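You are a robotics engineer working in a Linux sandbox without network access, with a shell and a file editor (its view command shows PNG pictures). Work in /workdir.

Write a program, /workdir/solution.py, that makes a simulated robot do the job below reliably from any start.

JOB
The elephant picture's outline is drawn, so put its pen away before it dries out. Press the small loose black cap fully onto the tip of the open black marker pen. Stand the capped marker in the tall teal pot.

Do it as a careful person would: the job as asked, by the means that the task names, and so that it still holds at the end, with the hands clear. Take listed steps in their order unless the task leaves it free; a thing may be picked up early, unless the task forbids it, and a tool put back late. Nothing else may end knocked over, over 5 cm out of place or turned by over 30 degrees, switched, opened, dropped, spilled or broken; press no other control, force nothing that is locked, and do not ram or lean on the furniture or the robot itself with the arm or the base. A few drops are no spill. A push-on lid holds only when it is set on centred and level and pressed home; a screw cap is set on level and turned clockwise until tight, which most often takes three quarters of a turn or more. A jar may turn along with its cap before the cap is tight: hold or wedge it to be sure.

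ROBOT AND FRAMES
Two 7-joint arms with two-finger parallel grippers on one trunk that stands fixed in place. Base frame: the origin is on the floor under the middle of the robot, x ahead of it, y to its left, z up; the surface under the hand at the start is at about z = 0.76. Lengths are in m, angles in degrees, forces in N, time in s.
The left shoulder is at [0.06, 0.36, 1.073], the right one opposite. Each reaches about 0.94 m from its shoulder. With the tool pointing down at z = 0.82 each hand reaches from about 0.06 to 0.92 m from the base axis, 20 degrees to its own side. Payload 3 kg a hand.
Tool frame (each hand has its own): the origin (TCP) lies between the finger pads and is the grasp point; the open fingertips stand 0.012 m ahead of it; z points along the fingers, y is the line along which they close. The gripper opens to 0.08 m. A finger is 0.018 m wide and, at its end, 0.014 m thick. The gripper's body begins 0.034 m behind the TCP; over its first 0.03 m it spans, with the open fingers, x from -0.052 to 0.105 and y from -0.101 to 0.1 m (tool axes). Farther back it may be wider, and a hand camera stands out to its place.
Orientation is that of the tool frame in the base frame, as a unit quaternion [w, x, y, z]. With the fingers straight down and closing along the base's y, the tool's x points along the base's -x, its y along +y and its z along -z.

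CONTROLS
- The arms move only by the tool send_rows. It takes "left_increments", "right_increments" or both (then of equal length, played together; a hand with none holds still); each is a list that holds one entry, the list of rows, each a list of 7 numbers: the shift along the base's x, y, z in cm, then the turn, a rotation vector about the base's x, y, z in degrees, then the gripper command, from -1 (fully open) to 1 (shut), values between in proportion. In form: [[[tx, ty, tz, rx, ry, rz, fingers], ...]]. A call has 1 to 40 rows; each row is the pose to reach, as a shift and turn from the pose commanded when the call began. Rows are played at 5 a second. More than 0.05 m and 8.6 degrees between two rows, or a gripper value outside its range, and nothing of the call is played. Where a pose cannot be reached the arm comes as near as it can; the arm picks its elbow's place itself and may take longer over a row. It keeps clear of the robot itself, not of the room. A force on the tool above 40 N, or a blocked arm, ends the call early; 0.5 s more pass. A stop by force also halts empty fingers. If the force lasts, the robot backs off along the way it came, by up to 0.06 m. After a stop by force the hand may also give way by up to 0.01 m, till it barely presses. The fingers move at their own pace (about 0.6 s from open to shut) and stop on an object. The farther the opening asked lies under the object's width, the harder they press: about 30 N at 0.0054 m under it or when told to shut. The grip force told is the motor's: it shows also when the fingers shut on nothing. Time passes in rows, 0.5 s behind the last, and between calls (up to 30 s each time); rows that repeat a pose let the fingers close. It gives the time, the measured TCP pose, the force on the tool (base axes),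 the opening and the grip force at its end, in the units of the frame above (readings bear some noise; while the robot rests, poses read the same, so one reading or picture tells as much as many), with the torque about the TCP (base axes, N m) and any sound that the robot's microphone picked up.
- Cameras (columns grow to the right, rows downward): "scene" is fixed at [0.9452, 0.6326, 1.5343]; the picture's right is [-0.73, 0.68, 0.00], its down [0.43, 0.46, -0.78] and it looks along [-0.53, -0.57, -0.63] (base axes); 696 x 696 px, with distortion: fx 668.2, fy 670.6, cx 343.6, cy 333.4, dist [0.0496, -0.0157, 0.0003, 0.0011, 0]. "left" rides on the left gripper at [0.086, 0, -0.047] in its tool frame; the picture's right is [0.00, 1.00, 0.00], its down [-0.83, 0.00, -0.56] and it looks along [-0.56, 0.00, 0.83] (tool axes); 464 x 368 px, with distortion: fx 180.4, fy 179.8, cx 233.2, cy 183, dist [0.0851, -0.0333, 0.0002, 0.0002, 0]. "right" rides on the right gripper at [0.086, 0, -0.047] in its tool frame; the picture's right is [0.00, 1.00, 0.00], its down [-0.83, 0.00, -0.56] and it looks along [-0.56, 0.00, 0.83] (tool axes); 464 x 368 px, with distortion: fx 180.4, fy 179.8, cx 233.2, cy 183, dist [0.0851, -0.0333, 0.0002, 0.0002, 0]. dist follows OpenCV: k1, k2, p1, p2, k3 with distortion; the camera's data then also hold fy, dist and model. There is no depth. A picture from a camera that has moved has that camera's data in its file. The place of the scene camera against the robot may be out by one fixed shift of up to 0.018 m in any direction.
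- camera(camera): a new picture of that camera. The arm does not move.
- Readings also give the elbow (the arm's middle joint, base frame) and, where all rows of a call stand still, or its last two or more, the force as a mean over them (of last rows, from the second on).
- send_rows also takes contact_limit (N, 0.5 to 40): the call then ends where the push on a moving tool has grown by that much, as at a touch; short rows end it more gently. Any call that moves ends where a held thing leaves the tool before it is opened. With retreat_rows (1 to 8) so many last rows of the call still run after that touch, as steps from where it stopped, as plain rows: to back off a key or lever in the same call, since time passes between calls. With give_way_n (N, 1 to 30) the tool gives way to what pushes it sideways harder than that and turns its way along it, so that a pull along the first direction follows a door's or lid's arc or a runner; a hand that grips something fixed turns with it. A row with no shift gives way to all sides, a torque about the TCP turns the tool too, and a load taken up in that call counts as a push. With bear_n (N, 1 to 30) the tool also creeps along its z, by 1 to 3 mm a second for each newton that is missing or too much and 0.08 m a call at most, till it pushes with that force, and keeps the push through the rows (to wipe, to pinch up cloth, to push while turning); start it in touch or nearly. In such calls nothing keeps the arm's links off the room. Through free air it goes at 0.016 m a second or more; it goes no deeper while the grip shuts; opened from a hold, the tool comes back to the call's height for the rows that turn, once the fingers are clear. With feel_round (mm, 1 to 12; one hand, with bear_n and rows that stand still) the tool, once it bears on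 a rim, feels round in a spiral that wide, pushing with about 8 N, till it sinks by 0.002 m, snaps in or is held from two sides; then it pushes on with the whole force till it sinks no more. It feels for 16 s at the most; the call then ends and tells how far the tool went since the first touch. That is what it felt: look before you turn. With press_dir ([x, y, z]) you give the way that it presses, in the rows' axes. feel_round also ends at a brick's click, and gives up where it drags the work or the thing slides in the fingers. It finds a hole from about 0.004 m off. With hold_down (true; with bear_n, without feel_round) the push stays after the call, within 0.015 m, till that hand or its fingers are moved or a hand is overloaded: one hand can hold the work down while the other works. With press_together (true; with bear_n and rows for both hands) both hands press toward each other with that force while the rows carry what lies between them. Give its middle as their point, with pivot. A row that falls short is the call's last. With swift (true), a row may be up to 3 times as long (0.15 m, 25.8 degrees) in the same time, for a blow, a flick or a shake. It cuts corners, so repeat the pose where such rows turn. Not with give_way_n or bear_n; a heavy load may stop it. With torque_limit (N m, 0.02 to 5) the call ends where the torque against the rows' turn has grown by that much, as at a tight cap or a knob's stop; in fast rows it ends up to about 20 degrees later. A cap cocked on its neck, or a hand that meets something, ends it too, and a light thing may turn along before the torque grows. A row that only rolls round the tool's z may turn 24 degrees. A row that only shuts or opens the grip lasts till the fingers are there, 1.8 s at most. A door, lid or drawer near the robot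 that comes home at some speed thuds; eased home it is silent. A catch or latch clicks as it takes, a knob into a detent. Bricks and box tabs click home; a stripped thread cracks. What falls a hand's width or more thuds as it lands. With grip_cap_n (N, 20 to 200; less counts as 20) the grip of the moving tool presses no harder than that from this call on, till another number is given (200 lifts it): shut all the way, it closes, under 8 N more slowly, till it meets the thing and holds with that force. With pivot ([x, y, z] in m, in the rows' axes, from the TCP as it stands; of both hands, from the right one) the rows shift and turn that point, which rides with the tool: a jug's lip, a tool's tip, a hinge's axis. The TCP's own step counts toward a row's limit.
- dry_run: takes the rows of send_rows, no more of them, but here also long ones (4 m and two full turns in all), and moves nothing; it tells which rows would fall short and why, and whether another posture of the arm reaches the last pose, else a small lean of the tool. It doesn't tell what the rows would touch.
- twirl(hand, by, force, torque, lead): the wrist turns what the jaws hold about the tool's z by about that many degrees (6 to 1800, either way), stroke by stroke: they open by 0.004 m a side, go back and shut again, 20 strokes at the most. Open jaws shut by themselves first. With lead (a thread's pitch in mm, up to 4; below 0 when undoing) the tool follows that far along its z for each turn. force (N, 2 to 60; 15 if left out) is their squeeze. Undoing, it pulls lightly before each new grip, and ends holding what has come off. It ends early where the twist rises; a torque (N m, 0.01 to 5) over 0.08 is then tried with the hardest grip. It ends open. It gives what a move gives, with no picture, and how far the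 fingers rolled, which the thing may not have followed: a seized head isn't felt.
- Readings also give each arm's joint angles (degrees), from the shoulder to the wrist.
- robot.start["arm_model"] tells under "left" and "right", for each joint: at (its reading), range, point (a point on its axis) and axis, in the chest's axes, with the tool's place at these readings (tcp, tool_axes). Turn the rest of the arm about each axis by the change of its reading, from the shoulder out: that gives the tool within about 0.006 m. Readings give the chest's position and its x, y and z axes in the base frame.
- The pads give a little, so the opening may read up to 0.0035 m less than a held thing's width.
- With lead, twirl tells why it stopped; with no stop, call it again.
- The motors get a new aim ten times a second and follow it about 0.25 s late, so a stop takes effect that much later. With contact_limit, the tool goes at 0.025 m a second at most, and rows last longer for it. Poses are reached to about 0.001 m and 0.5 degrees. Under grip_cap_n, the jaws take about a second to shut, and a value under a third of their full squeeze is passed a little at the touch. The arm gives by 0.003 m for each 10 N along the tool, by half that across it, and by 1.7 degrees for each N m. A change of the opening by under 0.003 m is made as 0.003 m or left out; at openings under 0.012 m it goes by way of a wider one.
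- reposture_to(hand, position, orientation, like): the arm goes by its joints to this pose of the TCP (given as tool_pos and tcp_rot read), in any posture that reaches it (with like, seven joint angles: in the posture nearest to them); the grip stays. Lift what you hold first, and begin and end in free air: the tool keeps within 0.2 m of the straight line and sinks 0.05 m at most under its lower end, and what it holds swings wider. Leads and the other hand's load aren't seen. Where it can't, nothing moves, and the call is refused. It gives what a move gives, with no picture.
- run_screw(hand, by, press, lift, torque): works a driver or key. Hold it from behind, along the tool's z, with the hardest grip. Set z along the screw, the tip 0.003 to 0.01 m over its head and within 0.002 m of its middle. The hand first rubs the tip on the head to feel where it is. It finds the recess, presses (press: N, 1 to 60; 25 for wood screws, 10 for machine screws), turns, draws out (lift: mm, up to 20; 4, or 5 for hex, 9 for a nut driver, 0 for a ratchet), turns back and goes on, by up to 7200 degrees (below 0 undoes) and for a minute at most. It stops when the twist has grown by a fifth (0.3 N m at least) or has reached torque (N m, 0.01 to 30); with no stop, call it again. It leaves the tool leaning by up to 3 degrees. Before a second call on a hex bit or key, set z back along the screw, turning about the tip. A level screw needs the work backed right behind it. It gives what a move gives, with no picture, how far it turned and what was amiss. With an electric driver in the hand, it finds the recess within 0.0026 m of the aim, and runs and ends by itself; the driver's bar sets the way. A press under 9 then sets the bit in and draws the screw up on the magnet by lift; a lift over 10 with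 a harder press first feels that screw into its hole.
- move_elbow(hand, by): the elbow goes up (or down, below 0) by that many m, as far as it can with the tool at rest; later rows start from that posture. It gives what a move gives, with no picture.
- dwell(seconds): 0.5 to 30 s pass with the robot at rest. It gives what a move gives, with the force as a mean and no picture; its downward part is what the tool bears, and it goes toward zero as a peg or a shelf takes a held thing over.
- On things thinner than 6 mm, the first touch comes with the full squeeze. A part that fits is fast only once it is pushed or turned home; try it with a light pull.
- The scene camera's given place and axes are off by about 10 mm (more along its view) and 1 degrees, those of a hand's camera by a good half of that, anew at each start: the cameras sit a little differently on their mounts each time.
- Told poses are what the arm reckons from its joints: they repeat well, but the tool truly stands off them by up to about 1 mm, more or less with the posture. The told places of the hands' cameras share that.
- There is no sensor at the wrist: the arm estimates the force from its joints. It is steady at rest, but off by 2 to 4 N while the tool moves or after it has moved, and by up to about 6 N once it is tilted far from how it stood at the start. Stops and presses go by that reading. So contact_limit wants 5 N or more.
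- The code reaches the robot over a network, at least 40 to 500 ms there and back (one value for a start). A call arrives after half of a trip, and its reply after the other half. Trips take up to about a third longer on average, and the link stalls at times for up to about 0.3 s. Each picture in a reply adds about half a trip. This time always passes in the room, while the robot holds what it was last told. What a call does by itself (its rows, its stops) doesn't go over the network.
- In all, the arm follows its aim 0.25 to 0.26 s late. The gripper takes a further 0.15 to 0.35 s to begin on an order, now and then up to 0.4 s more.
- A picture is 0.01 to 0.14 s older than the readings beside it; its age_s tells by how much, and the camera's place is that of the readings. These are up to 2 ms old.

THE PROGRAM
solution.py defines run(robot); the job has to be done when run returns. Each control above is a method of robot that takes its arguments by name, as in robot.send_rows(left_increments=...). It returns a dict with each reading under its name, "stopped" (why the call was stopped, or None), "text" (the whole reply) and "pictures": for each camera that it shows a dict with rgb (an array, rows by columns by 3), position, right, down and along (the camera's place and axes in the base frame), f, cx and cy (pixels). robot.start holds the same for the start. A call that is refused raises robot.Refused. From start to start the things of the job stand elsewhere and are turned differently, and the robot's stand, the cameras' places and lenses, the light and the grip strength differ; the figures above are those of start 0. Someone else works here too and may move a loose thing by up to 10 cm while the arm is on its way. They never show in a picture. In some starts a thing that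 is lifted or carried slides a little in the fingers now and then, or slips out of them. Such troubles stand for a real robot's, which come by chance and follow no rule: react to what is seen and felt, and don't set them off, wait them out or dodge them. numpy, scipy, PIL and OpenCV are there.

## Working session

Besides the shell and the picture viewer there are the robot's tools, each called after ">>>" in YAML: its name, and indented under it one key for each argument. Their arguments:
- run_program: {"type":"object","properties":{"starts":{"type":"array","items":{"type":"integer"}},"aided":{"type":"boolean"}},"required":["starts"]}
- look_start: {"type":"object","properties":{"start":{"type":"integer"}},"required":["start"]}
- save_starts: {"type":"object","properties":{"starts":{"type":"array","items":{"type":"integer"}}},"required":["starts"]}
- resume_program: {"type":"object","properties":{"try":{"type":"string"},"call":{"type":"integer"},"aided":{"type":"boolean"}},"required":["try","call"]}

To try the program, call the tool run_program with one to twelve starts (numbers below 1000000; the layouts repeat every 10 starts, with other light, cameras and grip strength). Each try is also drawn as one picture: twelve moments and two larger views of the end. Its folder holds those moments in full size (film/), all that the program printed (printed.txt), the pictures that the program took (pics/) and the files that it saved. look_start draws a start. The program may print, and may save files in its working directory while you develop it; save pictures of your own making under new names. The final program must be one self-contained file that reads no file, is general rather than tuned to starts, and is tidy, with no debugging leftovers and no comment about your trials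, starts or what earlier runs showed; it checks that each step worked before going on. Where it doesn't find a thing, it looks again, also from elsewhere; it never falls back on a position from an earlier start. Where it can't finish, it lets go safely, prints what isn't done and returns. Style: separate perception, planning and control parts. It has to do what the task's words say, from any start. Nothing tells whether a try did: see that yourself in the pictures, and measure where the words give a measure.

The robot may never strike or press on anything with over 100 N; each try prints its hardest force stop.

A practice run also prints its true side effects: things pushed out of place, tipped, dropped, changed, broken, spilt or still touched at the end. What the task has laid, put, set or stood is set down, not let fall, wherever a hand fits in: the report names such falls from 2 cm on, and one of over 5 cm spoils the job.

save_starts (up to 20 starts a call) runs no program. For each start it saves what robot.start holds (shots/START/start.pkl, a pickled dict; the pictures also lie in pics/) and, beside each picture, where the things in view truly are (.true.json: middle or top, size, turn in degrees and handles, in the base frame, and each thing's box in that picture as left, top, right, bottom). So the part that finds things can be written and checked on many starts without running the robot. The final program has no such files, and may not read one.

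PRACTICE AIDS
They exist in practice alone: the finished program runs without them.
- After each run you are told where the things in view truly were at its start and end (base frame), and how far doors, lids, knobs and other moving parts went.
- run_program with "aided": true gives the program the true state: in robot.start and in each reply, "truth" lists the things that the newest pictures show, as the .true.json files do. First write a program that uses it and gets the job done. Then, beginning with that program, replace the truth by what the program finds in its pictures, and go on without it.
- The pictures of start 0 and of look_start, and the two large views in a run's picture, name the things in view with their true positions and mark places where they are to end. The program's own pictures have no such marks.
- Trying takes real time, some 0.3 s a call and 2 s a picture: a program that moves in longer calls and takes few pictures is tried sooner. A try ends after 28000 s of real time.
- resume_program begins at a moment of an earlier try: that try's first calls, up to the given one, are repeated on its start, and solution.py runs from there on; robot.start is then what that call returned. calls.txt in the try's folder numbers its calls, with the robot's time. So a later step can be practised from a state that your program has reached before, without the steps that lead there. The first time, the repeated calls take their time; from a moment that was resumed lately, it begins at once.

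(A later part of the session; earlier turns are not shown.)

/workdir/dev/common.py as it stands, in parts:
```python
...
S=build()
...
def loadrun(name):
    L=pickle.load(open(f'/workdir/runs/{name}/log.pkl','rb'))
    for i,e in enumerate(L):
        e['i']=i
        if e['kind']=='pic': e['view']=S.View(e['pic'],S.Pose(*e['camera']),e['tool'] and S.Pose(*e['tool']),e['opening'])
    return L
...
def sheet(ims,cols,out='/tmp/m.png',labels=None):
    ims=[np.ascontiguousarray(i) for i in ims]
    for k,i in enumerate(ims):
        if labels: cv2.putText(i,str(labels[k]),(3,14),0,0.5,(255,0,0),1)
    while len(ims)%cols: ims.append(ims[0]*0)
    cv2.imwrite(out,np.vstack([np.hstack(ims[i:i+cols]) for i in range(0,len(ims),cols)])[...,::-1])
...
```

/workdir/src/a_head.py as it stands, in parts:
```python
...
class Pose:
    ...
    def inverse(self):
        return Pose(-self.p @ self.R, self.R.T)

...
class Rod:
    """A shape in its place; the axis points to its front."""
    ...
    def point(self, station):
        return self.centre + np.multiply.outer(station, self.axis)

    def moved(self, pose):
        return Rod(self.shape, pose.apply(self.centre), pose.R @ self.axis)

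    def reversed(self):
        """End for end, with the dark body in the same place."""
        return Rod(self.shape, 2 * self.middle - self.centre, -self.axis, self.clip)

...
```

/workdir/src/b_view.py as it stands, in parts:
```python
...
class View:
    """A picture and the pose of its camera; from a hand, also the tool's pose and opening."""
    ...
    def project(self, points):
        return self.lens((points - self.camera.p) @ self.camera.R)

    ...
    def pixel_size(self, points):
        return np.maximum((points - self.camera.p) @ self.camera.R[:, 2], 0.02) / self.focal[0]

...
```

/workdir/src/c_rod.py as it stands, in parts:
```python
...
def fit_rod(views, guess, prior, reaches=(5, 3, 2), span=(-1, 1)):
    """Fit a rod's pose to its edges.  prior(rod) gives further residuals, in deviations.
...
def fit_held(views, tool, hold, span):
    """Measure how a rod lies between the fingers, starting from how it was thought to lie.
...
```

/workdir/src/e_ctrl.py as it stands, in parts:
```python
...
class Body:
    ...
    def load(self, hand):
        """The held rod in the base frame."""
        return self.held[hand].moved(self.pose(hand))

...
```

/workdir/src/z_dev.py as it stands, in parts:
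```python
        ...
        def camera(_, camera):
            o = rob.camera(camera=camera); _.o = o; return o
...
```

```bash
cd /workdir && cat src/f_job.py; cat src/z_dev.py; cat src/z_mouth.py
```

```text
# ========================================================================= the job

WIDTHS = {PEN: (7 * MM, 10.6 * MM), MARKER: (7 * MM, 12.4 * MM), CAP: (9.5 * MM, 14.5 * MM)}


class Job:
    def __init__(self, robot):
        self.body = Body(robot)
        self.views = []                                 # of the table, the newest last
        self.leads = {PEN: [], CAP: [], MARKER: []}     # places worth a close look
        self.moves = dict.fromkeys(self.leads, 0)       # how often each was laid elsewhere
        self.pot = None
        self.meetings_tried = 0
        self.capped = self.potted = False

    # ------------------------------------------------------------------ looking

    def look(self, hand):
        view = self.body.look(hand)
        self.views = self.views[-11:] + [view]
        return view

    def make_room(self, hand):
        """Send the other hand to its own side."""
        body, idle = self.body, other(hand)
        goal = rest_pose(idle, body.held[idle] is not None)
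        if length(body.aim[idle].p - goal.p) > 0.02:
            body.travel(idle, goal)

    def look_out(self, hand, pose):
        self.make_room(hand)
        if not self.body.held[hand]:
            self.body.gap[hand] = 0.08
        self.body.travel(hand, pose)
        return self.look(hand)

    def survey(self):
        """Look over the table, find where the hands' cameras sit, and note what is where."""
        body = self.body
        goals = dict(lookouts()[:2])
        body.gap = dict.fromkeys(HANDS, 0.08)
        body.run(goals)
        self.views = list(body.first_views.values())
        for hand in HANDS:
            views = [body.first_views[hand], self.look(hand)]
            if body.cameras[hand].calibrate(views) < 0.55:
                views.append(self.look_out(hand, goals[hand].at_height(TRAVEL)))
                if body.cameras[hand].calibrate(views) < 0.35:
                    raise GiveUp(f"the {hand} camera does not show its fingers")
        for shape in (PEN, CAP):
            self.leads[shape] = ranked_places(self.views, shape)
        sightings = [find_pot(view, [0.6, 0], 0.6) for view in self.views + [body.look("scene")]]
        self.pot = next((point for score, point in sightings if score > POT_SCORE), None)

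    def inspect(self, shape, point):
        """Look closely at a place, from several sides if need be; returns the rod there, or None."""
        height = self.safe_height(point)
        hand = max((taker(shape), other(taker(shape))),
                   key=lambda hand: min(len(viewpoints(hand, point, height)), 3))
        views, glimpsed = [], False
        for pose in viewpoints(hand, point, height):
            views.append(self.look_out(hand, pose))
            found = find_rods(views[-1], shape, point, 0.18)
            rod, glimpsed = confirm_rod(views, found), glimpsed or bool(found)
            if rod or (len(views) > 1 and not glimpsed):
                return rod
        return None

    def safe_height(self, *points):
        """TCP height for crossing between these points: higher where the pot is near."""
        line = np.linspace(points[0], points[-1], 12)
        if self.pot is not None and np.linalg.norm((line - self.pot)[:, :2], axis=1).min() > 0.2:
            return TABLE + 0.12
        return TRAVEL

    def find(self, shape):
        """The rod on the table: first where it is thought to be, then from all lookouts."""
        visited = []
        for lookout in [None] + lookouts():
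            if lookout:
                self.leads[shape] = ranked_places([self.look_out(*lookout)], shape)
            fresh = [point for point in self.leads[shape]
                     if all(length((point - old)[:2]) > 0.05 for old in visited)]
            for point in fresh[:2]:
                visited.append(point)
                rod = self.inspect(shape, point)
                if rod:
                    self.leads[shape] = [rod.centre]
                    return rod
        raise GiveUp(f"the {shape.name} is nowhere to be seen")

    def find_again(self, hand, rod, radius, either_way=False):
        """The rod as the hand's camera shows it now; a setback if it is no longer there."""
        view = self.look(hand)
        if either_way:
            quality, again = fit_on_table(view, rod)
        else:
            again, (quality,) = fit_rod([view], rod, on_table)
        if quality < 0.35 or length(again.middle - rod.middle) > radius:
            raise Setback(f"the {rod.shape.name} is no longer where it was")
        return again

    # ------------------------------------------------------- taking and putting

    def hover(self, rod):
        """Plan a grasp and check it from above; returns the hand, its pose and the rod."""
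        body = self.body
        for _ in range(2):
            plan = plan_grasp(rod, self.views, self.pot, 0.03 + 0.15 * self.moves[rod.shape])
            if plan is None:
                raise GiveUp(f"the {rod.shape.name} lies where no hand can take it")
            hand, pose = plan
            self.empty(hand)
            self.make_room(hand)
            body.gap[hand] = 0.036 if rod.upright else 0.024
            body.travel(hand, pose.shifted(0.055 * UP), self.safe_height(body.aim[hand].p, pose.p))
            seen = self.find_again(hand, rod, 15 * MM, either_way=True)
            if seen.axis @ rod.axis > 0:
                return hand, follow(pose, rod, seen), seen
            rod = seen
        raise Setback(f"it is not clear which way the {rod.shape.name} points")

    def pick(self, hand, pose, rod):
        body = self.body
        body.move(hand, pose.shifted(0.045 * UP))
        if body.touch(hand, pose.shifted((0 if rod.upright else 5 * MM) * UP)):
            raise Setback(f"the fingers met something above the {rod.shape.name}")
        seen = self.find_again(hand, rod, 8 * MM)
        if rod.upright:
            pose, rod = follow(pose, rod, seen), seen
            body.move(hand, pose)
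        elif body.touch(hand, pose.shifted(-4 * MM * UP), step=1.5 * MM, limit=5):
            body.move(hand, body.aim[hand].shifted(0.8 * MM * UP))
        else:
            body.move(hand, pose)
        hold = rod.moved(body.pose(hand).inverse())
        hold = Rod(hold.shape, hold.centre * [1, 0, 1], unit(hold.axis * [1, 0, 1]))
        if not body.grip(hand, hold, WIDTHS[rod.shape]):
            body.release(hand, 0.024)
            raise Setback(f"the fingers did not close on the {rod.shape.name}")
        body.rise(hand, self.safe_height(pose.p))

    def empty(self, hand):
        """Set what the hand holds on a clear spot of the table."""
        body = self.body
        hold = body.held[hand]
        if hold is None:
            return
        plan = plan_set_down(hand, hold, body.pose(hand), self.views, self.pot)
        if plan is None:
            raise GiveUp(f"there is no clear spot for the {hold.shape.name}")
        pose, rod = plan
        self.make_room(hand)
        body.travel(hand, pose.shifted(0.03 * UP), self.safe_height(body.aim[hand].p, pose.p))
        if not body.touch(hand, pose.shifted(5 * MM * UP)):
            body.touch(hand, pose.shifted(-6 * MM * UP), step=1.5 * MM, limit=5)
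        body.release(hand, 0.036 if rod.upright else 0.022)
        self.leads[hold.shape] = [rod.centre]
        self.moves[hold.shape] += 1
        body.rise(hand, self.safe_height(pose.p))

    def fetch(self, shape):
        """Take a rod off the table."""
        self.pick(*self.hover(self.find(shape)))

    # ------------------------------------------------------------------ joining

    def meet(self):
        """Bring the held pen to a meeting, with the other hand standing off on its axis."""
        body = self.body
        cap = body.held[CAP_HAND] or CAP_IN_HAND
        meetings = plan_meetings(self.pot)
        meeting = meetings[self.meetings_tried % len(meetings)]
        self.meetings_tried += 1
        pen_pose = meeting.pen_pose(body.held[PEN_HAND])
        self.make_room(CAP_HAND)
        body.travel(CAP_HAND, meeting.cap_pose(cap, body.held[PEN_HAND].moved(pen_pose), -0.09))
        body.move(PEN_HAND, pen_pose)
        return meeting

    def gauge(self, meeting):
        """Hold the cap beside the pen and measure both holds with both cameras."""
        body = self.body
        aside = 18 * MM * (meeting.beside + meeting.below)
        for depth in (-0.03, 0.024):
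            pose = meeting.cap_pose(body.held[CAP_HAND], body.load(PEN_HAND), depth)
            body.move(CAP_HAND, pose.shifted(aside), step=0.02, rest=1)
        views = [body.look(hand) for hand in HANDS]
        tools = dict(zip(HANDS, (view.tool for view in views)))
        pen, pen_share = fit_held(views, tools[PEN_HAND], body.held[PEN_HAND], (-6 * MM, 1))
        cap, cap_share = fit_held(views, tools[CAP_HAND], body.held[CAP_HAND], (6 * MM, 1))
        body.move(CAP_HAND, body.aim[CAP_HAND].shifted(0.04 * meeting.axis), step=0.02)
        if min(pen_share, cap_share) < 0.4:
            raise Setback("the cameras do not show pen and cap clearly")
        body.held[PEN_HAND], body.held[CAP_HAND] = pen, cap

    def depth(self):
        """How deep the pen's tip is in the cap."""
        pen = self.body.load(PEN_HAND)
        return (pen.point(PEN.front) - self.body.load(CAP_HAND).front) @ pen.axis

    def slide_on(self, meeting):
        """Slide the cap over the tip, up to its bead; returns whether it snapped home already."""
        body = self.body
        pen = body.load(PEN_HAND)
        body.move(CAP_HAND, meeting.cap_pose(body.held[CAP_HAND], pen, -6 * MM), step=0.01)
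        body.touch(CAP_HAND, meeting.cap_pose(body.held[CAP_HAND], pen, HOME_DEPTH - 3 * MM), 3 * MM)
        for width in (3, 4):
            if body.heard("snap") or self.depth() > HOME_DEPTH - 7 * MM:
                break
            body.run({CAP_HAND: body.aim[CAP_HAND]}, rest=9, bear_n=8, feel_round=width,
                     press_dir=(-pen.axis).tolist())
        if not body.heard("snap") and self.depth() < HOME_DEPTH - 7 * MM:
            raise Setback("the cap caught on the pen's tip")
        return body.heard("snap")

    def press(self):
        """Push in small steps; returns whether the cap snapped home."""
        body = self.body
        axis = body.load(PEN_HAND).axis
        for _ in range(24):
            body.run({CAP_HAND: body.aim[CAP_HAND].shifted(-2 * MM * axis)}, rest=1)
            if body.heard("snap"):
                return True
            if body.force(CAP_HAND) @ axis > 34 or self.depth() > HOME_DEPTH + 6 * MM:
                break
        return False

    def relax(self):
        """Take the strain out of the two arms, without pulling."""
        body = self.body
        strain = sum(sign * (body.pose(hand).p - body.aim[hand].p)
                     for hand, sign in ((CAP_HAND, 1), (PEN_HAND, -1)))
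        body.run({CAP_HAND: body.aim[CAP_HAND].shifted(0.6 * strain)}, step=4 * MM, rest=1)

    def part(self):
        """Draw the cap's hand back along the pen, if the two hands are close."""
        body = self.body
        if length(body.pose(CAP_HAND).p - body.pose(PEN_HAND).p) < 0.17:
            axis = body.pose(PEN_HAND).R[:, 0]
            if body.held[PEN_HAND]:
                axis = body.load(PEN_HAND).axis
            body.run({CAP_HAND: body.aim[CAP_HAND].shifted(0.09 * axis)}, step=0.012)

    def join(self):
        body = self.body
        meeting = self.meet()
        self.gauge(meeting)
        if not all(ready_to_join(hand, body.held[hand]) for hand in HANDS):
            raise Setback("pen or cap has shifted too far in the fingers")
        if not (self.slide_on(meeting) or self.press()):
            self.relax()
            raise Setback("the cap did not snap home")
        self.capped = True
        pen = body.held[PEN_HAND]
        body.held[PEN_HAND] = Rod(MARKER, pen.centre, pen.axis)
        self.relax()
        if body.held[CAP_HAND].upright:
            self.pass_on()
        else:
            body.release(CAP_HAND, 0.022)
            self.part()

    def hand_over(self):
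        """Take the capped marker, which the pen's hand holds, by its cap with the other hand."""
        body = self.body
        body.gap[CAP_HAND] = 0.024
        meeting = self.meet()
        body.move(CAP_HAND, meeting.cap_pose(CAP_IN_HAND, body.load(PEN_HAND), -0.02), step=0.02)
        views = [body.look(hand) for hand in HANDS]
        hold, share = fit_held(views, views[1].tool, body.held[PEN_HAND], (-6 * MM, 1))
        if share < 0.4:
            raise Setback("the cameras do not show the marker clearly")
        body.held[PEN_HAND] = hold
        if not ready_to_join(PEN_HAND, hold):
            raise Setback("the marker has shifted too far in the fingers")
        marker = body.load(PEN_HAND)
        body.move(CAP_HAND, meeting.cap_pose(CAP_IN_HAND, marker, 0), step=0.01)
        if body.touch(CAP_HAND, meeting.cap_pose(CAP_IN_HAND, marker, HOME_DEPTH)):
            raise Setback("the fingers met the marker's end")
        if not body.grip(CAP_HAND, CAP_IN_HAND, WIDTHS[CAP]):
            body.release(CAP_HAND, 0.024)
            raise Setback("the fingers did not close on the marker's cap")
        self.pass_on()

    def pass_on(self):
        """Leave the capped marker to the hand that holds its cap."""
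        body = self.body
        cap = body.held[CAP_HAND]
        body.held[CAP_HAND] = Rod(MARKER, cap.point(CAP.front - HOME_DEPTH + PEN.front), -cap.axis)
        tool = body.aim[PEN_HAND]
        body.release(PEN_HAND, 0.04)
        body.move(PEN_HAND, tool.shifted(tool.R @ [-0.02, 0, -0.05]), step=0.02)
        self.make_room(CAP_HAND)

    # ------------------------------------------------------------------ the pot

    def locate_pot(self, height):
        """Find the pot's rim from close by: where it is thought to be, then from all lookouts."""
        body = self.body
        for lookout in [None] + lookouts():
            if lookout:
                hand, pose = lookout
                score, point = find_pot(self.look_out(hand, pose), [0.6, 0], 0.7)
                self.pot = point if score > POT_SCORE else None
            if self.pot is not None:
                self.make_room(CAP_HAND)
                pose = pot_pose(body.held[CAP_HAND], self.pot, height)
                body.travel(CAP_HAND, pose.shifted(-0.04 * pose.R[:, 0]), pose.p[2])
                score, point = find_pot(self.look(CAP_HAND), self.pot, 0.2)
                if score > POT_SCORE:
                    self.pot = point
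                    return
        raise GiveUp("the teal pot is nowhere to be seen")

    def check_pot(self):
        score, point = find_pot(self.look(CAP_HAND), self.pot, 0.15)
        moved = length(point - self.pot) > 12 * MM
        if score > POT_SCORE:
            self.pot = point
        if moved or score < POT_SCORE:
            raise Setback("the pot is no longer where it was")

    def measure_marker(self):
        """Hold the marker upright and check that the pen hangs in its cap."""
        body = self.body
        height = TABLE + POT_HEIGHT + 0.035
        body.rise(CAP_HAND, height + 0.13)
        body.move(CAP_HAND, pot_pose(body.held[CAP_HAND], body.aim[CAP_HAND].p, height))
        view = self.look(CAP_HAND)
        hold, share = fit_held([view], view.tool, body.held[CAP_HAND], (-1, 44 * MM))
        if share > 0.45:
            body.held[CAP_HAND] = hold

    def stand_in_pot(self):
        body = self.body
        rim = TABLE + POT_HEIGHT
        self.measure_marker()
        self.locate_pot(rim + 0.04)
        hold = body.held[CAP_HAND]
        body.move(CAP_HAND, pot_pose(hold, self.pot, rim + 0.015), step=0.02)
        self.check_pot()
        if body.touch(CAP_HAND, pot_pose(hold, self.pot, TABLE + 0.02)):
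            raise Setback("the marker met something above the pot's floor")
        self.check_pot()
        if not body.touch(CAP_HAND, pot_pose(hold, self.pot, TABLE - 0.01), 2 * MM, 5):
            raise Setback("the marker did not reach the pot's floor")
        foot, tool = body.load(CAP_HAND).point(MARKER.stations[0]), body.aim[CAP_HAND]
        lean = turn(14 * unit(at_height(tool.R[:, 1], 0)))
        body.move(CAP_HAND, Pose(foot + lean @ (tool.p - foot) + MM * UP, lean @ tool.R), 8 * MM)
        body.release(CAP_HAND, 0.04)
        body.dropped.append(hold.moved(tool))
        body.rise(CAP_HAND, rim + 0.09)

    def check_marker(self):
        """Look into the pot from two sides; returns whether the marker stands in it."""
        for pose in viewpoints(CAP_HAND, self.pot, TABLE + POT_HEIGHT + 0.09)[:3]:
            view = self.look_out(CAP_HAND, pose)
            score, point = find_pot(view, self.pot, 0.15)
            if score > POT_SCORE and in_pot_score(view, point) > 0.5:
                return True
        return False

    # ------------------------------------------------------------ the whole job

    def next_step(self):
        body = self.body
        self.part()
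        while body.dropped:
            rod = body.dropped.pop()
            self.leads[MARKER if self.capped else rod.shape] = [rod.centre]
            if self.capped and length((rod.centre - self.pot)[:2]) < 0.1 and self.check_marker():
                self.potted = True
                return
        if self.capped and body.held[CAP_HAND] and body.held[CAP_HAND].upright:
            self.stand_in_pot()
            return
        for hand in HANDS:
            if body.held[hand] and not ready_to_join(hand, body.held[hand]):
                self.empty(hand)
        if not body.held[PEN_HAND]:
            self.fetch(MARKER if self.capped else PEN)
        elif self.capped:
            self.hand_over()
        elif not body.held[CAP_HAND]:
            self.fetch(CAP)
        else:
            self.join()

    def do(self):
        self.survey()
        for _ in range(DEV_STEPS):
            try:
                self.next_step()
            except Setback as setback:
                print(f"Trying again: {setback}.")
            if self.potted:
                return
        raise GiveUp("too many steps went wrong")

    def withdraw(self):
        """Put down whatever is still held, and take the hands clear."""
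        for hand in HANDS:
            try:
                self.empty(hand)
                self.body.travel(hand, rest_pose(hand, False))
            except (Setback, GiveUp) as trouble:
                print(f"While clearing the {hand} hand: {trouble}.")


def run(robot):
    job = Job(robot)
    try:
        job.do()
        print("Done: the capped marker stands in the teal pot.")
    except (GiveUp, Setback) as trouble:
        left = "the marker is not in the pot" if job.capped else "the marker is not capped or put away"
        print(f"Not done: {left}, because {trouble}.")
    job.withdraw()


# ---- development wrapper (not in the final file)
import pickle, traceback
np.set_printoptions(precision=1, suppress=True, linewidth=200)
_LOG = []; _TXT = open('dev.txt', 'w')
def _p(*a): print(*a, file=_TXT, flush=True)
def _h(r): return r and f"{r.shape.name} {r.centre*1000} ax {np.degrees(r.axis)}"
def _wrap(cls, name, after=None):
    f = getattr(cls, name)
    def g(self, *a, **k):
        b = self.body
        _p(f"[{b.reading['t']}] > {name}", *[x.name if isinstance(x, Shape) else (x*1000 if isinstance(x, np.ndarray) else x) for x in a if isinstance(x, (str, Shape, np.ndarray))])
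        try: r = f(self, *a, **k)
        except Exception as e:
            _p(f"[{b.reading['t']}] ! {name}: {e}"); raise
        if after: _p(f"[{b.reading['t']}] < {name}", after(self, r))
        return r
    setattr(cls, name, g)
def _st(s, r):
    b = s.body; ax = b.load(PEN_HAND).axis
    return f"{r} depth {s.depth()*1000:.1f} F {b.force('left')@ax:.1f} {b.force('right')@ax:.1f} grip {b.reading['left_grasp_force']} {b.reading['right_grasp_force']}"
_wrap(Job, 'survey', lambda s, r: (s.pot, {k.name: np.array(v)*1000 for k, v in s.leads.items()}, [(c.mount.p-c.told_mount.p)*1000 for c in s.body.cameras.values()]).__repr__().replace('\n', '').replace('array', '').replace('  ', ''))
_wrap(Job, 'inspect', lambda s, r: _h(r))
_wrap(Job, 'pick', lambda s, r: [(_h(s.body.held[h]), s.body.opening(h)) for h in HANDS if s.body.held[h]])
_wrap(Job, 'gauge', lambda s, r: [_h(s.body.held[h]) for h in HANDS])
_wrap(Job, 'slide_on', _st); _wrap(Job, 'press', _st); _wrap(Job, 'relax', _st)
_wrap(Job, 'measure_marker', lambda s, r: _h(s.body.held['left']))
_wrap(Job, 'locate_pot', lambda s, r: s.pot*1000)
for _n in ('meet', 'stand_in_pot', 'pass_on', 'hand_over'): _wrap(Job, _n)
_wrap(Job, 'hover', lambda s, r: (r[0], _h(r[2]), 'yaw', round(azimuth_of(r[1].R[:, 0]))))
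_wrap(Job, 'check_marker', lambda s, r: r)
_ip = in_pot_score
def in_pot_score(view, pot):
    r = _ip(view, pot); _p('   in_pot', round(r, 2)); return r
import os; _p(os.getcwd())
_fh = fit_held
def fit_held(views, tool, hold, span):
    r = _fh(views, tool, hold, span); _p('   fit_held', _h(hold), '->', _h(r[0]), round(r[1], 2))
    _LOG.append(dict(kind='held', n=[v.n for v in views], tool=(tool.p, tool.R), hold=(hold.shape.name, hold.centre, hold.axis), span=span, out=(r[0].centre, r[0].axis))); return r
_look = Body.look
def _l(self, name):
    class R:
        def camera(_, camera):
            o = rob.camera(camera=camera); _.o = o; return o
    rob = self.robot; self.robot = r = R()
    try: v = _look(self, name)
    finally: self.robot = rob
    v.n = len(_LOG)
    _LOG.append(dict(kind='pic', cam=name, t=self.reading['t'], pic=r.o['pictures'][name], truth=r.o.get('truth'), camera=(v.camera.p, v.camera.R), tool=v.tool and (v.tool.p, v.tool.R), opening=v.opening, who=[f.name for f in traceback.extract_stack()[-9:-1] if f.name not in ('g', '<listcomp>')]))
    return v
Body.look = _l
_pl = Body._play
def _play2(self, paths, options):
    try: return _pl(self, paths, options)
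    finally:
        o = self.reading; x = [l[:110] for l in o['text'].split('\n') if 'heard' in l or 'out of reach' in l]
        if o['stopped'] or x or 'bear_n' in options: _p('   call', o['t'], list(paths), options.keys(), (o['stopped'] or '')[:90], x, [self.pose(h).p*1000 for h in paths])
Body._play = _play2
_run = run
def run(robot):
    try: _run(robot)
    finally: pickle.dump(_LOG, open('log.pkl', 'wb'))
DEV_STEPS = 12
def _run(robot):
    rng = np.random.default_rng(int(os.getcwd().split('start')[-1]))
    job = Job(robot); b = job.body; job.survey(); job.fetch(CAP)
    p = b.aim['left']; spot = np.array([0.55, p.p[1] - 0.02, TABLE + 0.05])
    b.travel('left', Pose(spot, p.R @ turn([0, -35, 0])), 0.86); b.release('left', 0.04); b.rise('left', 0.88)
    for k in range(3):
        rod = job.find(CAP)
        if rod.upright: _p('standing'); return
        for ang in (0, 90, 180):
            x = turn(ang * UP) @ rod.axis
            for back, h in ((0.0, 0.068), (0.009, 0.020), (-0.025, 0.035)):
                pose = tool_down(at_height(rod.centre - back * x, TABLE + h), x)
                if (ang == 90) != (back < 0) or not reachable('left', pose): continue
                b.gap['left'] = 0.03
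                b.travel('left', pose, TABLE + 0.07); job.look('left'); _LOG[-1]['tag'] = (ang, h); _LOG[-1]['rod'] = (rod.centre, rod.axis)
        if k == 2: return
        job.pick(*job.hover(rod))
        job.look('left'); _LOG[-1]['tag'] = 'held'; _LOG[-1]['rod'] = (b.load('left').centre, b.load('left').axis)
        new = Rod(CAP, np.array([rng.uniform(0.50, 0.66), rng.uniform(-0.03, 0.03) + rod.centre[1] * 0.5 - 0.02, TABLE + 0.0053]), heading(rng.uniform(0, 250)))
        pose = holding_pose(b.held['left'], new, TOOL_Z, -UP)
        if pot_gap(pose, job.pot) < 0.04: new.centre[1] -= 0.08; new.centre[0] = 0.53; pose = holding_pose(b.held['left'], new, TOOL_Z, -UP)
        b.travel('left', pose.shifted(0.004 * UP), 0.87); b.release('left', 0.024); b.rise('left', 0.87); job.leads[CAP] = [new.centre]
```

```bash
cd /workdir && cat dev/common.py dev/t24.py dev/sum.sh dev/ls.py; ls runs; for r in runs/010_*; do echo $r; python3 - <<EOF
import pickle
L=pickle.load(open('$r/log.pkl','rb'))
print([(i,e['tag']) for i,e in enumerate(L) if 'tag' in e])
EOF
done
```

```text
import sys,pickle,importlib,numpy as np,cv2,glob,time
sys.path.insert(0,'/workdir')
def build(parts=None):
    src=''.join(open(f).read() for f in sorted(glob.glob('/workdir/src/[a-y]_*.py')))
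    import types
    m=types.ModuleType('S'); sys.modules['S']=m; exec(compile(src,'S','exec'),m.__dict__); return m
S=build()
from scipy.spatial.transform import Rotation as Rot
np.set_printoptions(precision=2,suppress=True,linewidth=200)
def toolpose(r,h):
    q=r[h+'_tcp_rot']; return S.Pose(np.array(r[h+'_tool_pos']),Rot.from_quat([*q[1:],q[0]]).as_matrix())
def load005(s,ncal=None):
    L=pickle.load(open(f'/workdir/runs/005_start{s}/log.pkl','rb')); st=pickle.load(open(f'/workdir/shots/{s}/start.pkl','rb'))
    cams={}
    for h in S.HANDS:
        c=cams[h]=S.HandCamera(st['pictures'][h],toolpose(st,h))
        V=[c.view(st['pictures'][h],st[h+'_opening'])]+[c.view(e['pic'],e['read'][h+'_opening']) for e in L if e['cam']==h and e['tag'] in (ncal or('survey','penhover','caphover'))]
        c.q=c.calibrate(V); c.first=V[0]
    for e in L:
        h=e['cam']; e['view']=cams[h].view(e['pic'],e['read'][h+'_opening']) if h!='scene' else S.View(e['pic'],S.told_pose(e['pic']))
    return L,cams,st
def trod(e,name,shape=None):
    c=[t for t in e['truth'] or [] if t['name']==name and (name!='marker cap' or t['centre'][1]<0.3 or t['centre'][2]>0.8) and (name!='marker pen' or t['centre'][1]<0.3 or t['centre'][2]>0.8)]
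    return c[0] if c else None
SH={'pen':S.PEN,'cap':S.CAP,'capped marker':S.MARKER}
def loadrun(name):
    L=pickle.load(open(f'/workdir/runs/{name}/log.pkl','rb'))
    for i,e in enumerate(L):
        e['i']=i
        if e['kind']=='pic': e['view']=S.View(e['pic'],S.Pose(*e['camera']),e['tool'] and S.Pose(*e['tool']),e['opening'])
    return L
def tr(e,name): return [(t['centre'],t['yaw'],t['tilt']) for t in e['truth'] or [] if t['name']==name and not (name=='marker cap' and t['tilt']==90 and any(u['name'].endswith(' marker pen') and abs(np.linalg.norm(np.array(u['centre'])-t['centre'])-0.053)<0.003 for u in e['truth']))]
def sheet(ims,cols,out='/tmp/m.png',labels=None):
    ims=[np.ascontiguousarray(i) for i in ims]
    for k,i in enumerate(ims):
        if labels: cv2.putText(i,str(labels[k]),(3,14),0,0.5,(255,0,0),1)
    while len(ims)%cols: ims.append(ims[0]*0)
    cv2.imwrite(out,np.vstack([np.hstack(ims[i:i+cols]) for i in range(0,len(ims),cols)])[...,::-1])
def strip(e,T,half=100,w=14,step=0.25):
    v=e['view']; ac=S.unit(np.cross(T.axis,T.centre-v.camera.p))
    s=np.arange(-half,half,step)*1e-3; o=np.arange(-w,w,step)*1e-3
    px=v.project(T.point(s)[None]+o[:,None,None]*ac).astype(np.float32)
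    return cv2.remap(e['pic']['rgb'],px[...,0],px[...,1],cv2.INTER_CUBIC)
def loadds():
    D=pickle.load(open('/workdir/dev/ds.pkl','rb'))
    for e in D: e['view']=S.View(e['pic'],S.Pose(*e['camera']),S.Pose(*e['tool']),e['opening'])
    return D
def truerod(e,shape):
    t=e['T'].get('marker pen' if shape is S.PEN else 'marker cap')
    if not t or t[0][2]>0.79: return None
    return S.Rod(shape,np.array(t[0]),S.heading(t[1]+90) if t[2]>45 else -S.UP)
from common import *
ims=[];lab=[]
for s in (0,1,6,8,9,10):
    L=loadrun(f'010_start{s}')
    for e in L:
        if e.get('tag') in ((0,0.02),(180,0.02)):
            v=e['view']; t=tr(e,'marker cap'); t=[x for x in t if x[0][1]<0.3][0]
            ax=S.heading(t[1]+90); mouth=ax@v.tool.R[:,0]
            c=v.project(np.array(t[0])+v.tool.R[:,0]*0.014); h=0.016/v.pixel_size(np.array(t[0])); n=80
            M=np.array([[n/h,0,n-c[0]*n/h],[0,n/h,n-c[1]*n/h]])
            im=cv2.warpAffine(e['pic']['rgb'],M,(2*n,2*n),flags=cv2.INTER_CUBIC); im=(255*(im/255.)**0.6).astype(np.uint8)
            ims.append(im); lab.append(f'{s} {e["i"]} {mouth:+.0f}')
sheet(ims,8,labels=lab)
#!/bin/sh
# short view of runs' logs
for d in "$@"; do echo "== $d"; grep -E "! |fit_held|< slide_on|< press|< relax|bear_n|in_pot |heard|FAULT|< inspect None" runs/$d/dev.txt | sed -e 's/dict_keys//; s/array//g; s/  */ /g' | cut -c1-170; done
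from common import *
L=loadrun(sys.argv[1]); a,b=map(int,sys.argv[2:4])
for e in L[a:b]:
    if e['kind']=='pic': print(e['i'],e['t'],e['cam'],e['who'][-3:],'pen',tr(e,'marker pen'),'cap',tr(e,'marker cap'))
002_start0
003_start0
004_start0
005_start0
005_start1
005_start10
005_start11
005_start2
005_start3
005_start4
005_start5
005_start6
005_start7
005_start8
005_start9
006_start0
006_start1
006_start3
006_start5
006_start7
007_start0
007_start2
007_start7
008_start0
008_start1
008_start3
008_start4
009_start0
009_start1
009_start3
009_start5
010_start0
010_start1
010_start10
010_start6
010_start8
010_start9
runs/010_start0
[(9, (0, 0.068)), (10, (0, 0.02)), (11, (90, 0.035)), (12, (180, 0.068)), (13, (180, 0.02)), (16, 'held'), (19, (0, 0.068)), (20, (0, 0.02)), (21, (90, 0.035)), (22, (180, 0.068)), (23, (180, 0.02)), (26, 'held'), (29, (0, 0.068)), (30, (0, 0.02)), (31, (90, 0.035)), (32, (180, 0.068)), (33, (180, 0.02))]
runs/010_start1
[(9, (0, 0.068)), (10, (0, 0.02)), (11, (90, 0.035)), (12, (180, 0.068)), (13, (180, 0.02)), (16, 'held'), (19, (0, 0.068)), (20, (0, 0.02)), (21, (90, 0.035)), (22, (180, 0.068)), (23, (180, 0.02)), (26, 'held'), (29, (0, 0.068)), (30, (0, 0.02)), (31, (90, 0.035))]
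runs/010_start10
[(9, (0, 0.068)), (10, (0, 0.02)), (11, (90, 0.035)), (12, (180, 0.068)), (13, (180, 0.02)), (16, 'held'), (19, (0, 0.068)), (20, (0, 0.02)), (21, (90, 0.035)), (22, (180, 0.068)), (23, (180, 0.02)), (26, 'held'), (29, (0, 0.068)), (30, (0, 0.02)), (31, (90, 0.035)), (32, (180, 0.068)), (33, (180, 0.02))]
runs/010_start6
[(9, (0, 0.068)), (10, (0, 0.02)), (11, (90, 0.035)), (14, 'held'), (17, (0, 0.068)), (18, (0, 0.02)), (19, (90, 0.035)), (22, 'held'), (25, (0, 0.068)), (26, (0, 0.02)), (27, (180, 0.068)), (28, (180, 0.02))]
runs/010_start8
[(9, (0, 0.068)), (10, (0, 0.02)), (11, (90, 0.035)), (12, (180, 0.068)), (13, (180, 0.02)), (16, 'held'), (19, (0, 0.068)), (20, (0, 0.02)), (21, (90, 0.035)), (24, 'held'), (27, (0, 0.068)), (28, (0, 0.02)), (29, (90, 0.035))]
runs/010_start9
[(9, (0, 0.068)), (10, (0, 0.02)), (11, (90, 0.035)), (14, 'held')]
```

```bash
cd /workdir && cat runs/009_start*/dev.txt | cut -c1-200 | head -150
```

```text
/workdir/runs/009_start0
[0.0] > survey
[2.0] < survey (([0.4, 0.4, 0.9]), {'pen': ([[742. , -76.3, 764.3]]), 'cap': ([[ 569.7,-37.5,780.8], [ 689.7, -613.8,765.4], [ 784.2,-91.3,765.2], [ 725.3,513. ,765.1]]), 'capped marker': ([], dtype=f
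[2.0] > inspect pen [742.  -76.3 764.3]
[14.6] < inspect pen [743.8 -79.8 764.7] ax [-55.2  15.2   0.2]
[14.6] > hover
[17.7] < hover ('right', 'pen [744.  -79.9 764.4] ax [-55.2  15.3   0.2]', 'yaw', 165)
[17.7] > pick right
   call 23.1 ['right'] dict_keys(['contact_limit']) stopped in row 7 (right hand): the force on the tool changed by as much as was asked; the  [] [array([740.3, -78.6, 772.4])]
[27.0] < pick [('pen [-3.7 -0.   9.3] ax [57.3 -0.  -0.3]', 0.0093)]
   call 34.3 ['right'] dict_keys(['contact_limit']) stopped in row 7 (right hand): the force on the tool changed by as much as was asked; the  [] [array([676.5,  -1.9, 773.4])]
[37.3] > inspect pen [680.    0.  764.8]
[41.5] < inspect pen [679.4   0.2 764.9] ax [-49.7 -28.4   0.2]
[41.5] > hover
[44.5] < hover ('right', 'pen [679.2   0.  765.2] ax [-49.6 -28.6   0.3]', 'yaw', -150)
[44.5] > pick right
   call 49.8 ['right'] dict_keys(['contact_limit']) stopped in row 6 (right hand): the force on the tool changed by as much as was asked; the  [] [array([698.1,  10.8, 772.4])]
[53.6] < pick [('pen [21.7  0.   8.5] ax [57.3  0.  -0.1]', 0.0093)]
[53.6] > inspect cap [569.7 -37.5 780.8]
[66.4] < inspect cap [569.8 -39.9 779.6] ax [  0.4  -0.  -57.3]
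[66.4] > hover
[71.5] < hover ('left', 'cap [570.  -39.3 780.5] ax [  0.1  -0.1 -57.3]', 'yaw', 60)
[71.5] > pick left
[78.7] < pick [('cap [-0.1 -0.   8.5] ax [-0.2  0.  57.3]', 0.0114), ('pen [21.7  0.   8.5] ax [57.3  0.  -0.1]', 0.0093)]
[78.7] > meet
[84.2] > gauge
   fit_held pen [21.7  0.   8.5] ax [57.3  0.  -0.1] -> pen [21.3  0.1  8.6] ax [57.3 -0.3  0. ] 0.84
   fit_held cap [-0.1 -0.   8.5] ax [-0.2  0.  57.3] -> cap [-0.1 -0.   8.8] ax [-0.1  0.2 57.3] 1.0
[88.4] < gauge ['cap [-0.1 -0.   8.8] ax [-0.1  0.2 57.3]', 'pen [21.3  0.1  8.6] ax [57.3 -0.3  0. ]']
[88.4] > slide_on
   call 92.6 ['left'] dict_keys(['contact_limit']) stopped in row 12 (left hand): the force on the tool changed by as much as was asked; the  [] [array([575.8, -47.1, 966.2])]
   call 111.0 ['left'] dict_keys(['bear_n', 'feel_round', 'press_dir'])  [] [array([583.8, -54.7, 952.4])]
[111.0] < slide_on False depth 34.0 F 8.8 -5.2 grip 30.1 29.8
[111.0] > press
   call 113.8 ['left'] dict_keys([])  ['heard: snap'] [array([585.9, -57.1, 950.3])]
[113.8] < press True depth 34.9 F 14.8 -13.1 grip 29.7 29.7
[113.8] > relax
[115.0] < relax None depth 35.1 F 6.3 -5.4 grip 30.0 29.7
[115.0] > pass_on
[120.4] > stand_in_pot
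[120.4] > measure_marker
   fit_held capped marker [-0.1  0.1 61.8] ax [  0.1  -0.2 -57.3] -> capped marker [ 2.2 -0.2 54.7] ax [ -0.2   0.  -57.3] 1.0
[124.2] < measure_marker capped marker [ 2.2 -0.2 54.7] ax [ -0.2   0.  -57.3]
[124.2] > locate_pot
[127.6] < locate_pot [412. 370. 860.]
   call 135.1 ['left'] dict_keys(['contact_limit']) stopped in row 4 (left hand): the force on the tool changed by as much as was asked; the c [] [array([414.8, 370.4, 891.9])]
[139.1] > check_marker
   in_pot 0.78
[140.2] < check_marker True
/workdir/runs/009_start1
[0.0] > survey
[2.3] < survey (([0.5, 0.3, 0.9]), {'pen': ([[ 743.4, -132.3,764.7]]), 'cap': ([[ 568.4,-90. ,780.9], [ 752. , -199.6,780.9]]), 'capped marker': ([], dtype=float64)}, [([-0.4,1.9, -5.1]), ([ 4.5,4.8, 
[2.3] > inspect pen [ 743.4 -132.3  764.7]
[16.2] < inspect pen [ 743.5 -130.8  765.1] ax [-55.2  15.4   0.1]
[16.2] > hover
[19.2] < hover ('right', 'pen [ 744.  -130.6  764.9] ax [-55.2  15.5   0.3]', 'yaw', 164)
[19.2] > pick right
   call 24.6 ['right'] dict_keys(['contact_limit']) stopped in row 7 (right hand): the force on the tool changed by as much as was asked; the  [] [array([ 740.1, -129.8,  772.4])]
[28.5] < pick [('pen [-4.1  0.   8.5] ax [57.3 -0.  -0.4]', 0.0092)]
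   call 35.3 ['right'] dict_keys(['contact_limit']) stopped in row 6 (right hand): the force on the tool changed by as much as was asked; the  [] [array([677.1, -61.2, 775. ])]
[38.4] > inspect pen [680.  -60.  764.8]
[42.4] < inspect pen [679.7 -59.7 764.6] ax [-51.9 -24.3   0.2]
[42.4] > hover
[45.5] < hover ('right', 'pen [678.6 -59.7 765.3] ax [-51.8 -24.6   0.2]', 'yaw', -155)
[45.5] > pick right
   call 50.9 ['right'] dict_keys(['contact_limit']) stopped in row 7 (right hand): the force on the tool changed by as much as was asked; the  [] [array([697.2, -50.5, 772.3])]
[54.9] < pick [('pen [20.8 -0.   8. ] ax [57.3  0.  -0.1]', 0.0092)]
[54.9] > inspect cap [568.4 -90.  780.9]
[70.0] < inspect cap [569.7 -90.2 780.6] ax [  0.4  -0.1 -57.3]
[70.0] > hover
[75.2] < hover ('left', 'cap [569.6 -89.9 780.8] ax [ -0.   -0.  -57.3]', 'yaw', 60)
[75.2] > pick left
[82.6] < pick [('cap [-0.2 -0.   9. ] ax [ 0.  -0.  57.3]', 0.0114), ('pen [20.8 -0.   8. ] ax [57.3  0.  -0.1]', 0.0092)]
[82.6] > meet
[88.7] > gauge
   fit_held pen [20.8 -0.   8. ] ax [57.3  0.  -0.1] -> pen [20.   0.1 11.5] ax [57.3  0.3  0.9] 0.88
   fit_held cap [-0.2 -0.   9. ] ax [ 0.  -0.  57.3] -> cap [1.1 0.1 9.5] ax [ 0.7 -0.1 57.3] 1.0
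[93.1] < gauge ['cap [1.1 0.1 9.5] ax [ 0.7 -0.1 57.3]', 'pen [20.   0.1 11.5] ax [57.3  0.3  0.9]']
[93.1] > slide_on
   call 97.2 ['left'] dict_keys(['contact_limit']) stopped in row 12 (left hand): the force on the tool changed by as much as was asked; the  [] [array([573.1, -43.7, 963.6])]
   call 104.4 ['left'] dict_keys(['bear_n', 'feel_round', 'press_dir']) stopped in row 10 (left hand): it sank and bears again, or is held from two sides; the com [] [array([582.9, -52.8, 951.2])]
[104.4] < slide_on False depth 32.8 F 3.1 -0.2 grip 41.5 41.2
[104.4] > press
   call 108.2 ['left'] dict_keys([])  ['heard: snap'] [array([585.1, -56. , 948.4])]
[108.2] < press True depth 34.0 F 11.5 -9.1 grip 40.8 40.6
[108.2] > relax
[109.4] < relax None depth 34.1 F 0.4 0.5 grip 41.1 41.0
[109.4] > pass_on
[114.9] > stand_in_pot
[114.9] > measure_marker
   fit_held capped marker [ 1.8 -0.  62.5] ax [ -0.7   0.1 -57.3] -> capped marker [ 3.  -0.2 56.7] ax [ -0.3   0.3 -57.3] 1.0
[118.9] < measure_marker capped marker [ 3.  -0.2 56.7] ax [ -0.3   0.3 -57.3]
[118.9] > locate_pot
[121.8] < locate_pot [514. 342. 860.]
   call 129.8 ['left'] dict_keys(['contact_limit']) stopped in row 8 (left hand): the force on the tool changed by as much as was asked; the c [] [array([516.6, 340.2, 892.5])]
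[133.9] > check_marker
   in_pot 0.9
[135.4] < check_marker True
/workdir/runs/009_start3
[0.0] > survey
[2.0] < survey (([0.5, 0.2, 0.9]), {'pen': ([[ 744. , -127.7,764.6]]), 'cap': ([[571.9, -88.7, 780.9], [726.6, 462.6, 765.1]]), 'capped marker': ([], dtype=float64)}, [([-0.6,3.7,3.9]), ([4.1, 1.2, 3.
[2.0] > inspect pen [ 744.  -127.7  764.6]
[17.5] < inspect pen [ 743.3 -129.8  765. ] ax [-55.3  15.1   0.2]
[17.5] > hover
[21.9] < hover ('right', 'pen [ 743.7 -130.   764.7] ax [-55.3  15.1   0.2]', 'yaw', 165)
[21.9] > pick right
   call 29.6 ['right'] dict_keys(['contact_limit']) stopped in row 7 (right hand): the force on the tool changed by as much as was asked; the  [] [array([ 740.5, -128.6,  772.4])]
[34.6] < pick [('pen [-3.6 -0.   9. ] ax [57.3 -0.  -0.3]', 0.0094)]
   call 42.7 ['right'] dict_keys(['contact_limit']) stopped in row 5 (right hand): the force on the tool changed by as much as was asked; the  [] [array([676.3, -62. , 773.6])]
[46.5] > inspect pen [680.  -60.  764.8]
[51.6] < inspect pen [679.1 -60.4 764.7] ax [-51.7 -24.7   0.2]
[51.6] > hover
[55.9] < hover ('right', 'pen [679.3 -61.1 765. ] ax [-51.5 -25.1   0.3]', 'yaw', -154)
[55.9] > pick right
   call 63.5 ['right'] dict_keys(['contact_limit']) stopped in row 7 (right hand): the force on the tool changed by as much as was asked; the  [] [array([699.1, -51.4, 772.4])]
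[68.5] < pick [('pen [22.3  0.   8.5] ax [57.3  0.  -0.2]', 0.0094)]
[68.5] > inspect cap [571.9 -88.7 780.9]
[86.6] < inspect cap [570.7 -90.1 780.5] ax [  0.3   0.  -57.3]
[86.6] > hover
[93.0] < hover ('left', 'cap [570.6 -90.  781. ] ax [  0.1  -0.1 -57.3]', 'yaw', 60)
[93.0] > pick left
[103.2] < pick [('cap [ 0.1 -0.  10.1] ax [-0.2  0.  57.3]', 0.0114), ('pen [22.3  0.   8.5] ax [57.3  0.  -0.2]', 0.0094)]
[103.2] > meet
[110.3] > gauge
   fit_held pen [22.3  0.   8.5] ax [57.3  0.  -0.2] -> pen [21.7 -0.1  8.1] ax [57.3 -0.2  0.1] 0.91
   fit_held cap [ 0.1 -0.  10.1] ax [-0.2  0.  57.3] -> cap [-0.3 -0.1 10.2] ax [ 0.8  0.1 57.3] 0.76
[117.4] < gauge ['cap [-0.3 -0.1 10.2] ax [ 0.8  0.1 57.3]', 'pen [21.7 -0.1  8.1] ax [57.3 -0.2  0.1]']
[117.4] > slide_on
   call 122.2 ['left'] dict_keys(['contact_limit']) stopped in row 12 (left hand): the force on the tool changed by as much as was asked; the  [] [array([ 595.8, -155.4,  967.3])]
   call 125.7 ['left'] dict_keys(['bear_n', 'feel_round', 'press_dir']) stopped in row 10 (left hand): it sank and bears again, or is held from two sides; the com ['heard: snap'] [array([ 604.5, -165.
[125.7] < slide_on True depth 34.6 F 1.6 0.5 grip 32.3 32.6
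[125.7] > relax
[127.0] < relax None depth 34.6 F -3.3 4.0 grip 32.2 31.8
[127.0] > pass_on
[133.2] > stand_in_pot
[133.2] > measure_marker
   fit_held capped marker [ 0.4  0.1 63.2] ax [ -0.8  -0.1 -57.3] -> capped marker [ 2.9 -0.1 53.6] ax [ -1.4  -0.1 -57.3] 0.99
[137.5] < measure_marker capped marker [ 2.9 -0.1 53.6] ax [ -1.4  -0.1 -57.3]
[137.5] > locate_pot
[141.9] < locate_pot [514. 216. 860.]
   call 153.3 ['left'] dict_keys(['contact_limit']) stopped in row 6 (left hand): the force on the tool changed by as much as was asked; the c [] [array([515.6, 216.7, 893.4])]
[158.6] > check_marker
   in_pot 0.95
[159.9] < check_marker True
/workdir/runs/009_start5
[0.0] > survey
[1.4] < survey (([0.5, 0.2, 0.9]), {'pen': ([[746.6, -79.4, 764.6]]), 'cap': ([[ 571.4,-39.5,780.9], [ 684.3, -597.2,765.3], [ 521. ,187.3,765.2]]), 'capped marker': ([], dtype=float64)}, [([-4.5, -2.
[1.4] > inspect pen [746.6 -79.4 764.6]
[15.3] < inspect pen [743.5 -78.9 764.1] ax [-55.3  14.8   0.3]
[15.3] > hover
```

```bash
cd /workdir/dev && cat > t25.py <<'EOF'
from common import *
import pickle
items=[]
for s in (0,1,6,8,9,10):
    L=loadrun(f'010_start{s}')
    for e in L:
        if e.get('tag') in ((0,0.02),(180,0.02),(0,0.068),(180,0.068),'held'):
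            v=e['view']; rod=S.Rod(S.CAP,*e['rod'])
            if e['tag']=='held':
                hold=rod.moved(v.tool.inverse()); h,q=S.fit_held([v],v.tool,hold,(-1,1)); rod=h.moved(v.tool)
            else:
                rod,(q,)=S.fit_rod([v],rod,S.on_table)
            if rod.axis@(v.camera.p-rod.centre)<0: rod=rod.reversed()
            items.append((s,e['i'],e['tag'],e['pic'],e['camera'],e['tool'],e['opening'],rod.centre,rod.axis,q))
pickle.dump(items,open('mouth.pkl','wb'))
ims=[];lab=[]
for s,i,tag,pic,cam,tool,op,c,a,q in items:
    v=S.View(pic,S.Pose(*cam),S.Pose(*tool),op); rod=S.Rod(S.CAP,c,a)
    c=v.project(rod.point(0.014)); h=0.014/v.pixel_size(rod.centre); n=60
    M=np.array([[n/h,0,n-c[0]*n/h],[0,n/h,n-c[1]*n/h]])
    im=cv2.warpAffine(pic['rgb'],M,(2*n,2*n),flags=cv2.INTER_CUBIC); im=(255*(im/255.)**0.5).astype(np.uint8)
    ims.append(im); lab.append(f'{len(ims)-1} {s} {"H" if tag=="held" else "b" if tag[1]<0.03 else "h"}')
sheet(ims,12,labels=lab); print(len(ims))
EOF
python3 t25.py
```

```text
63
```

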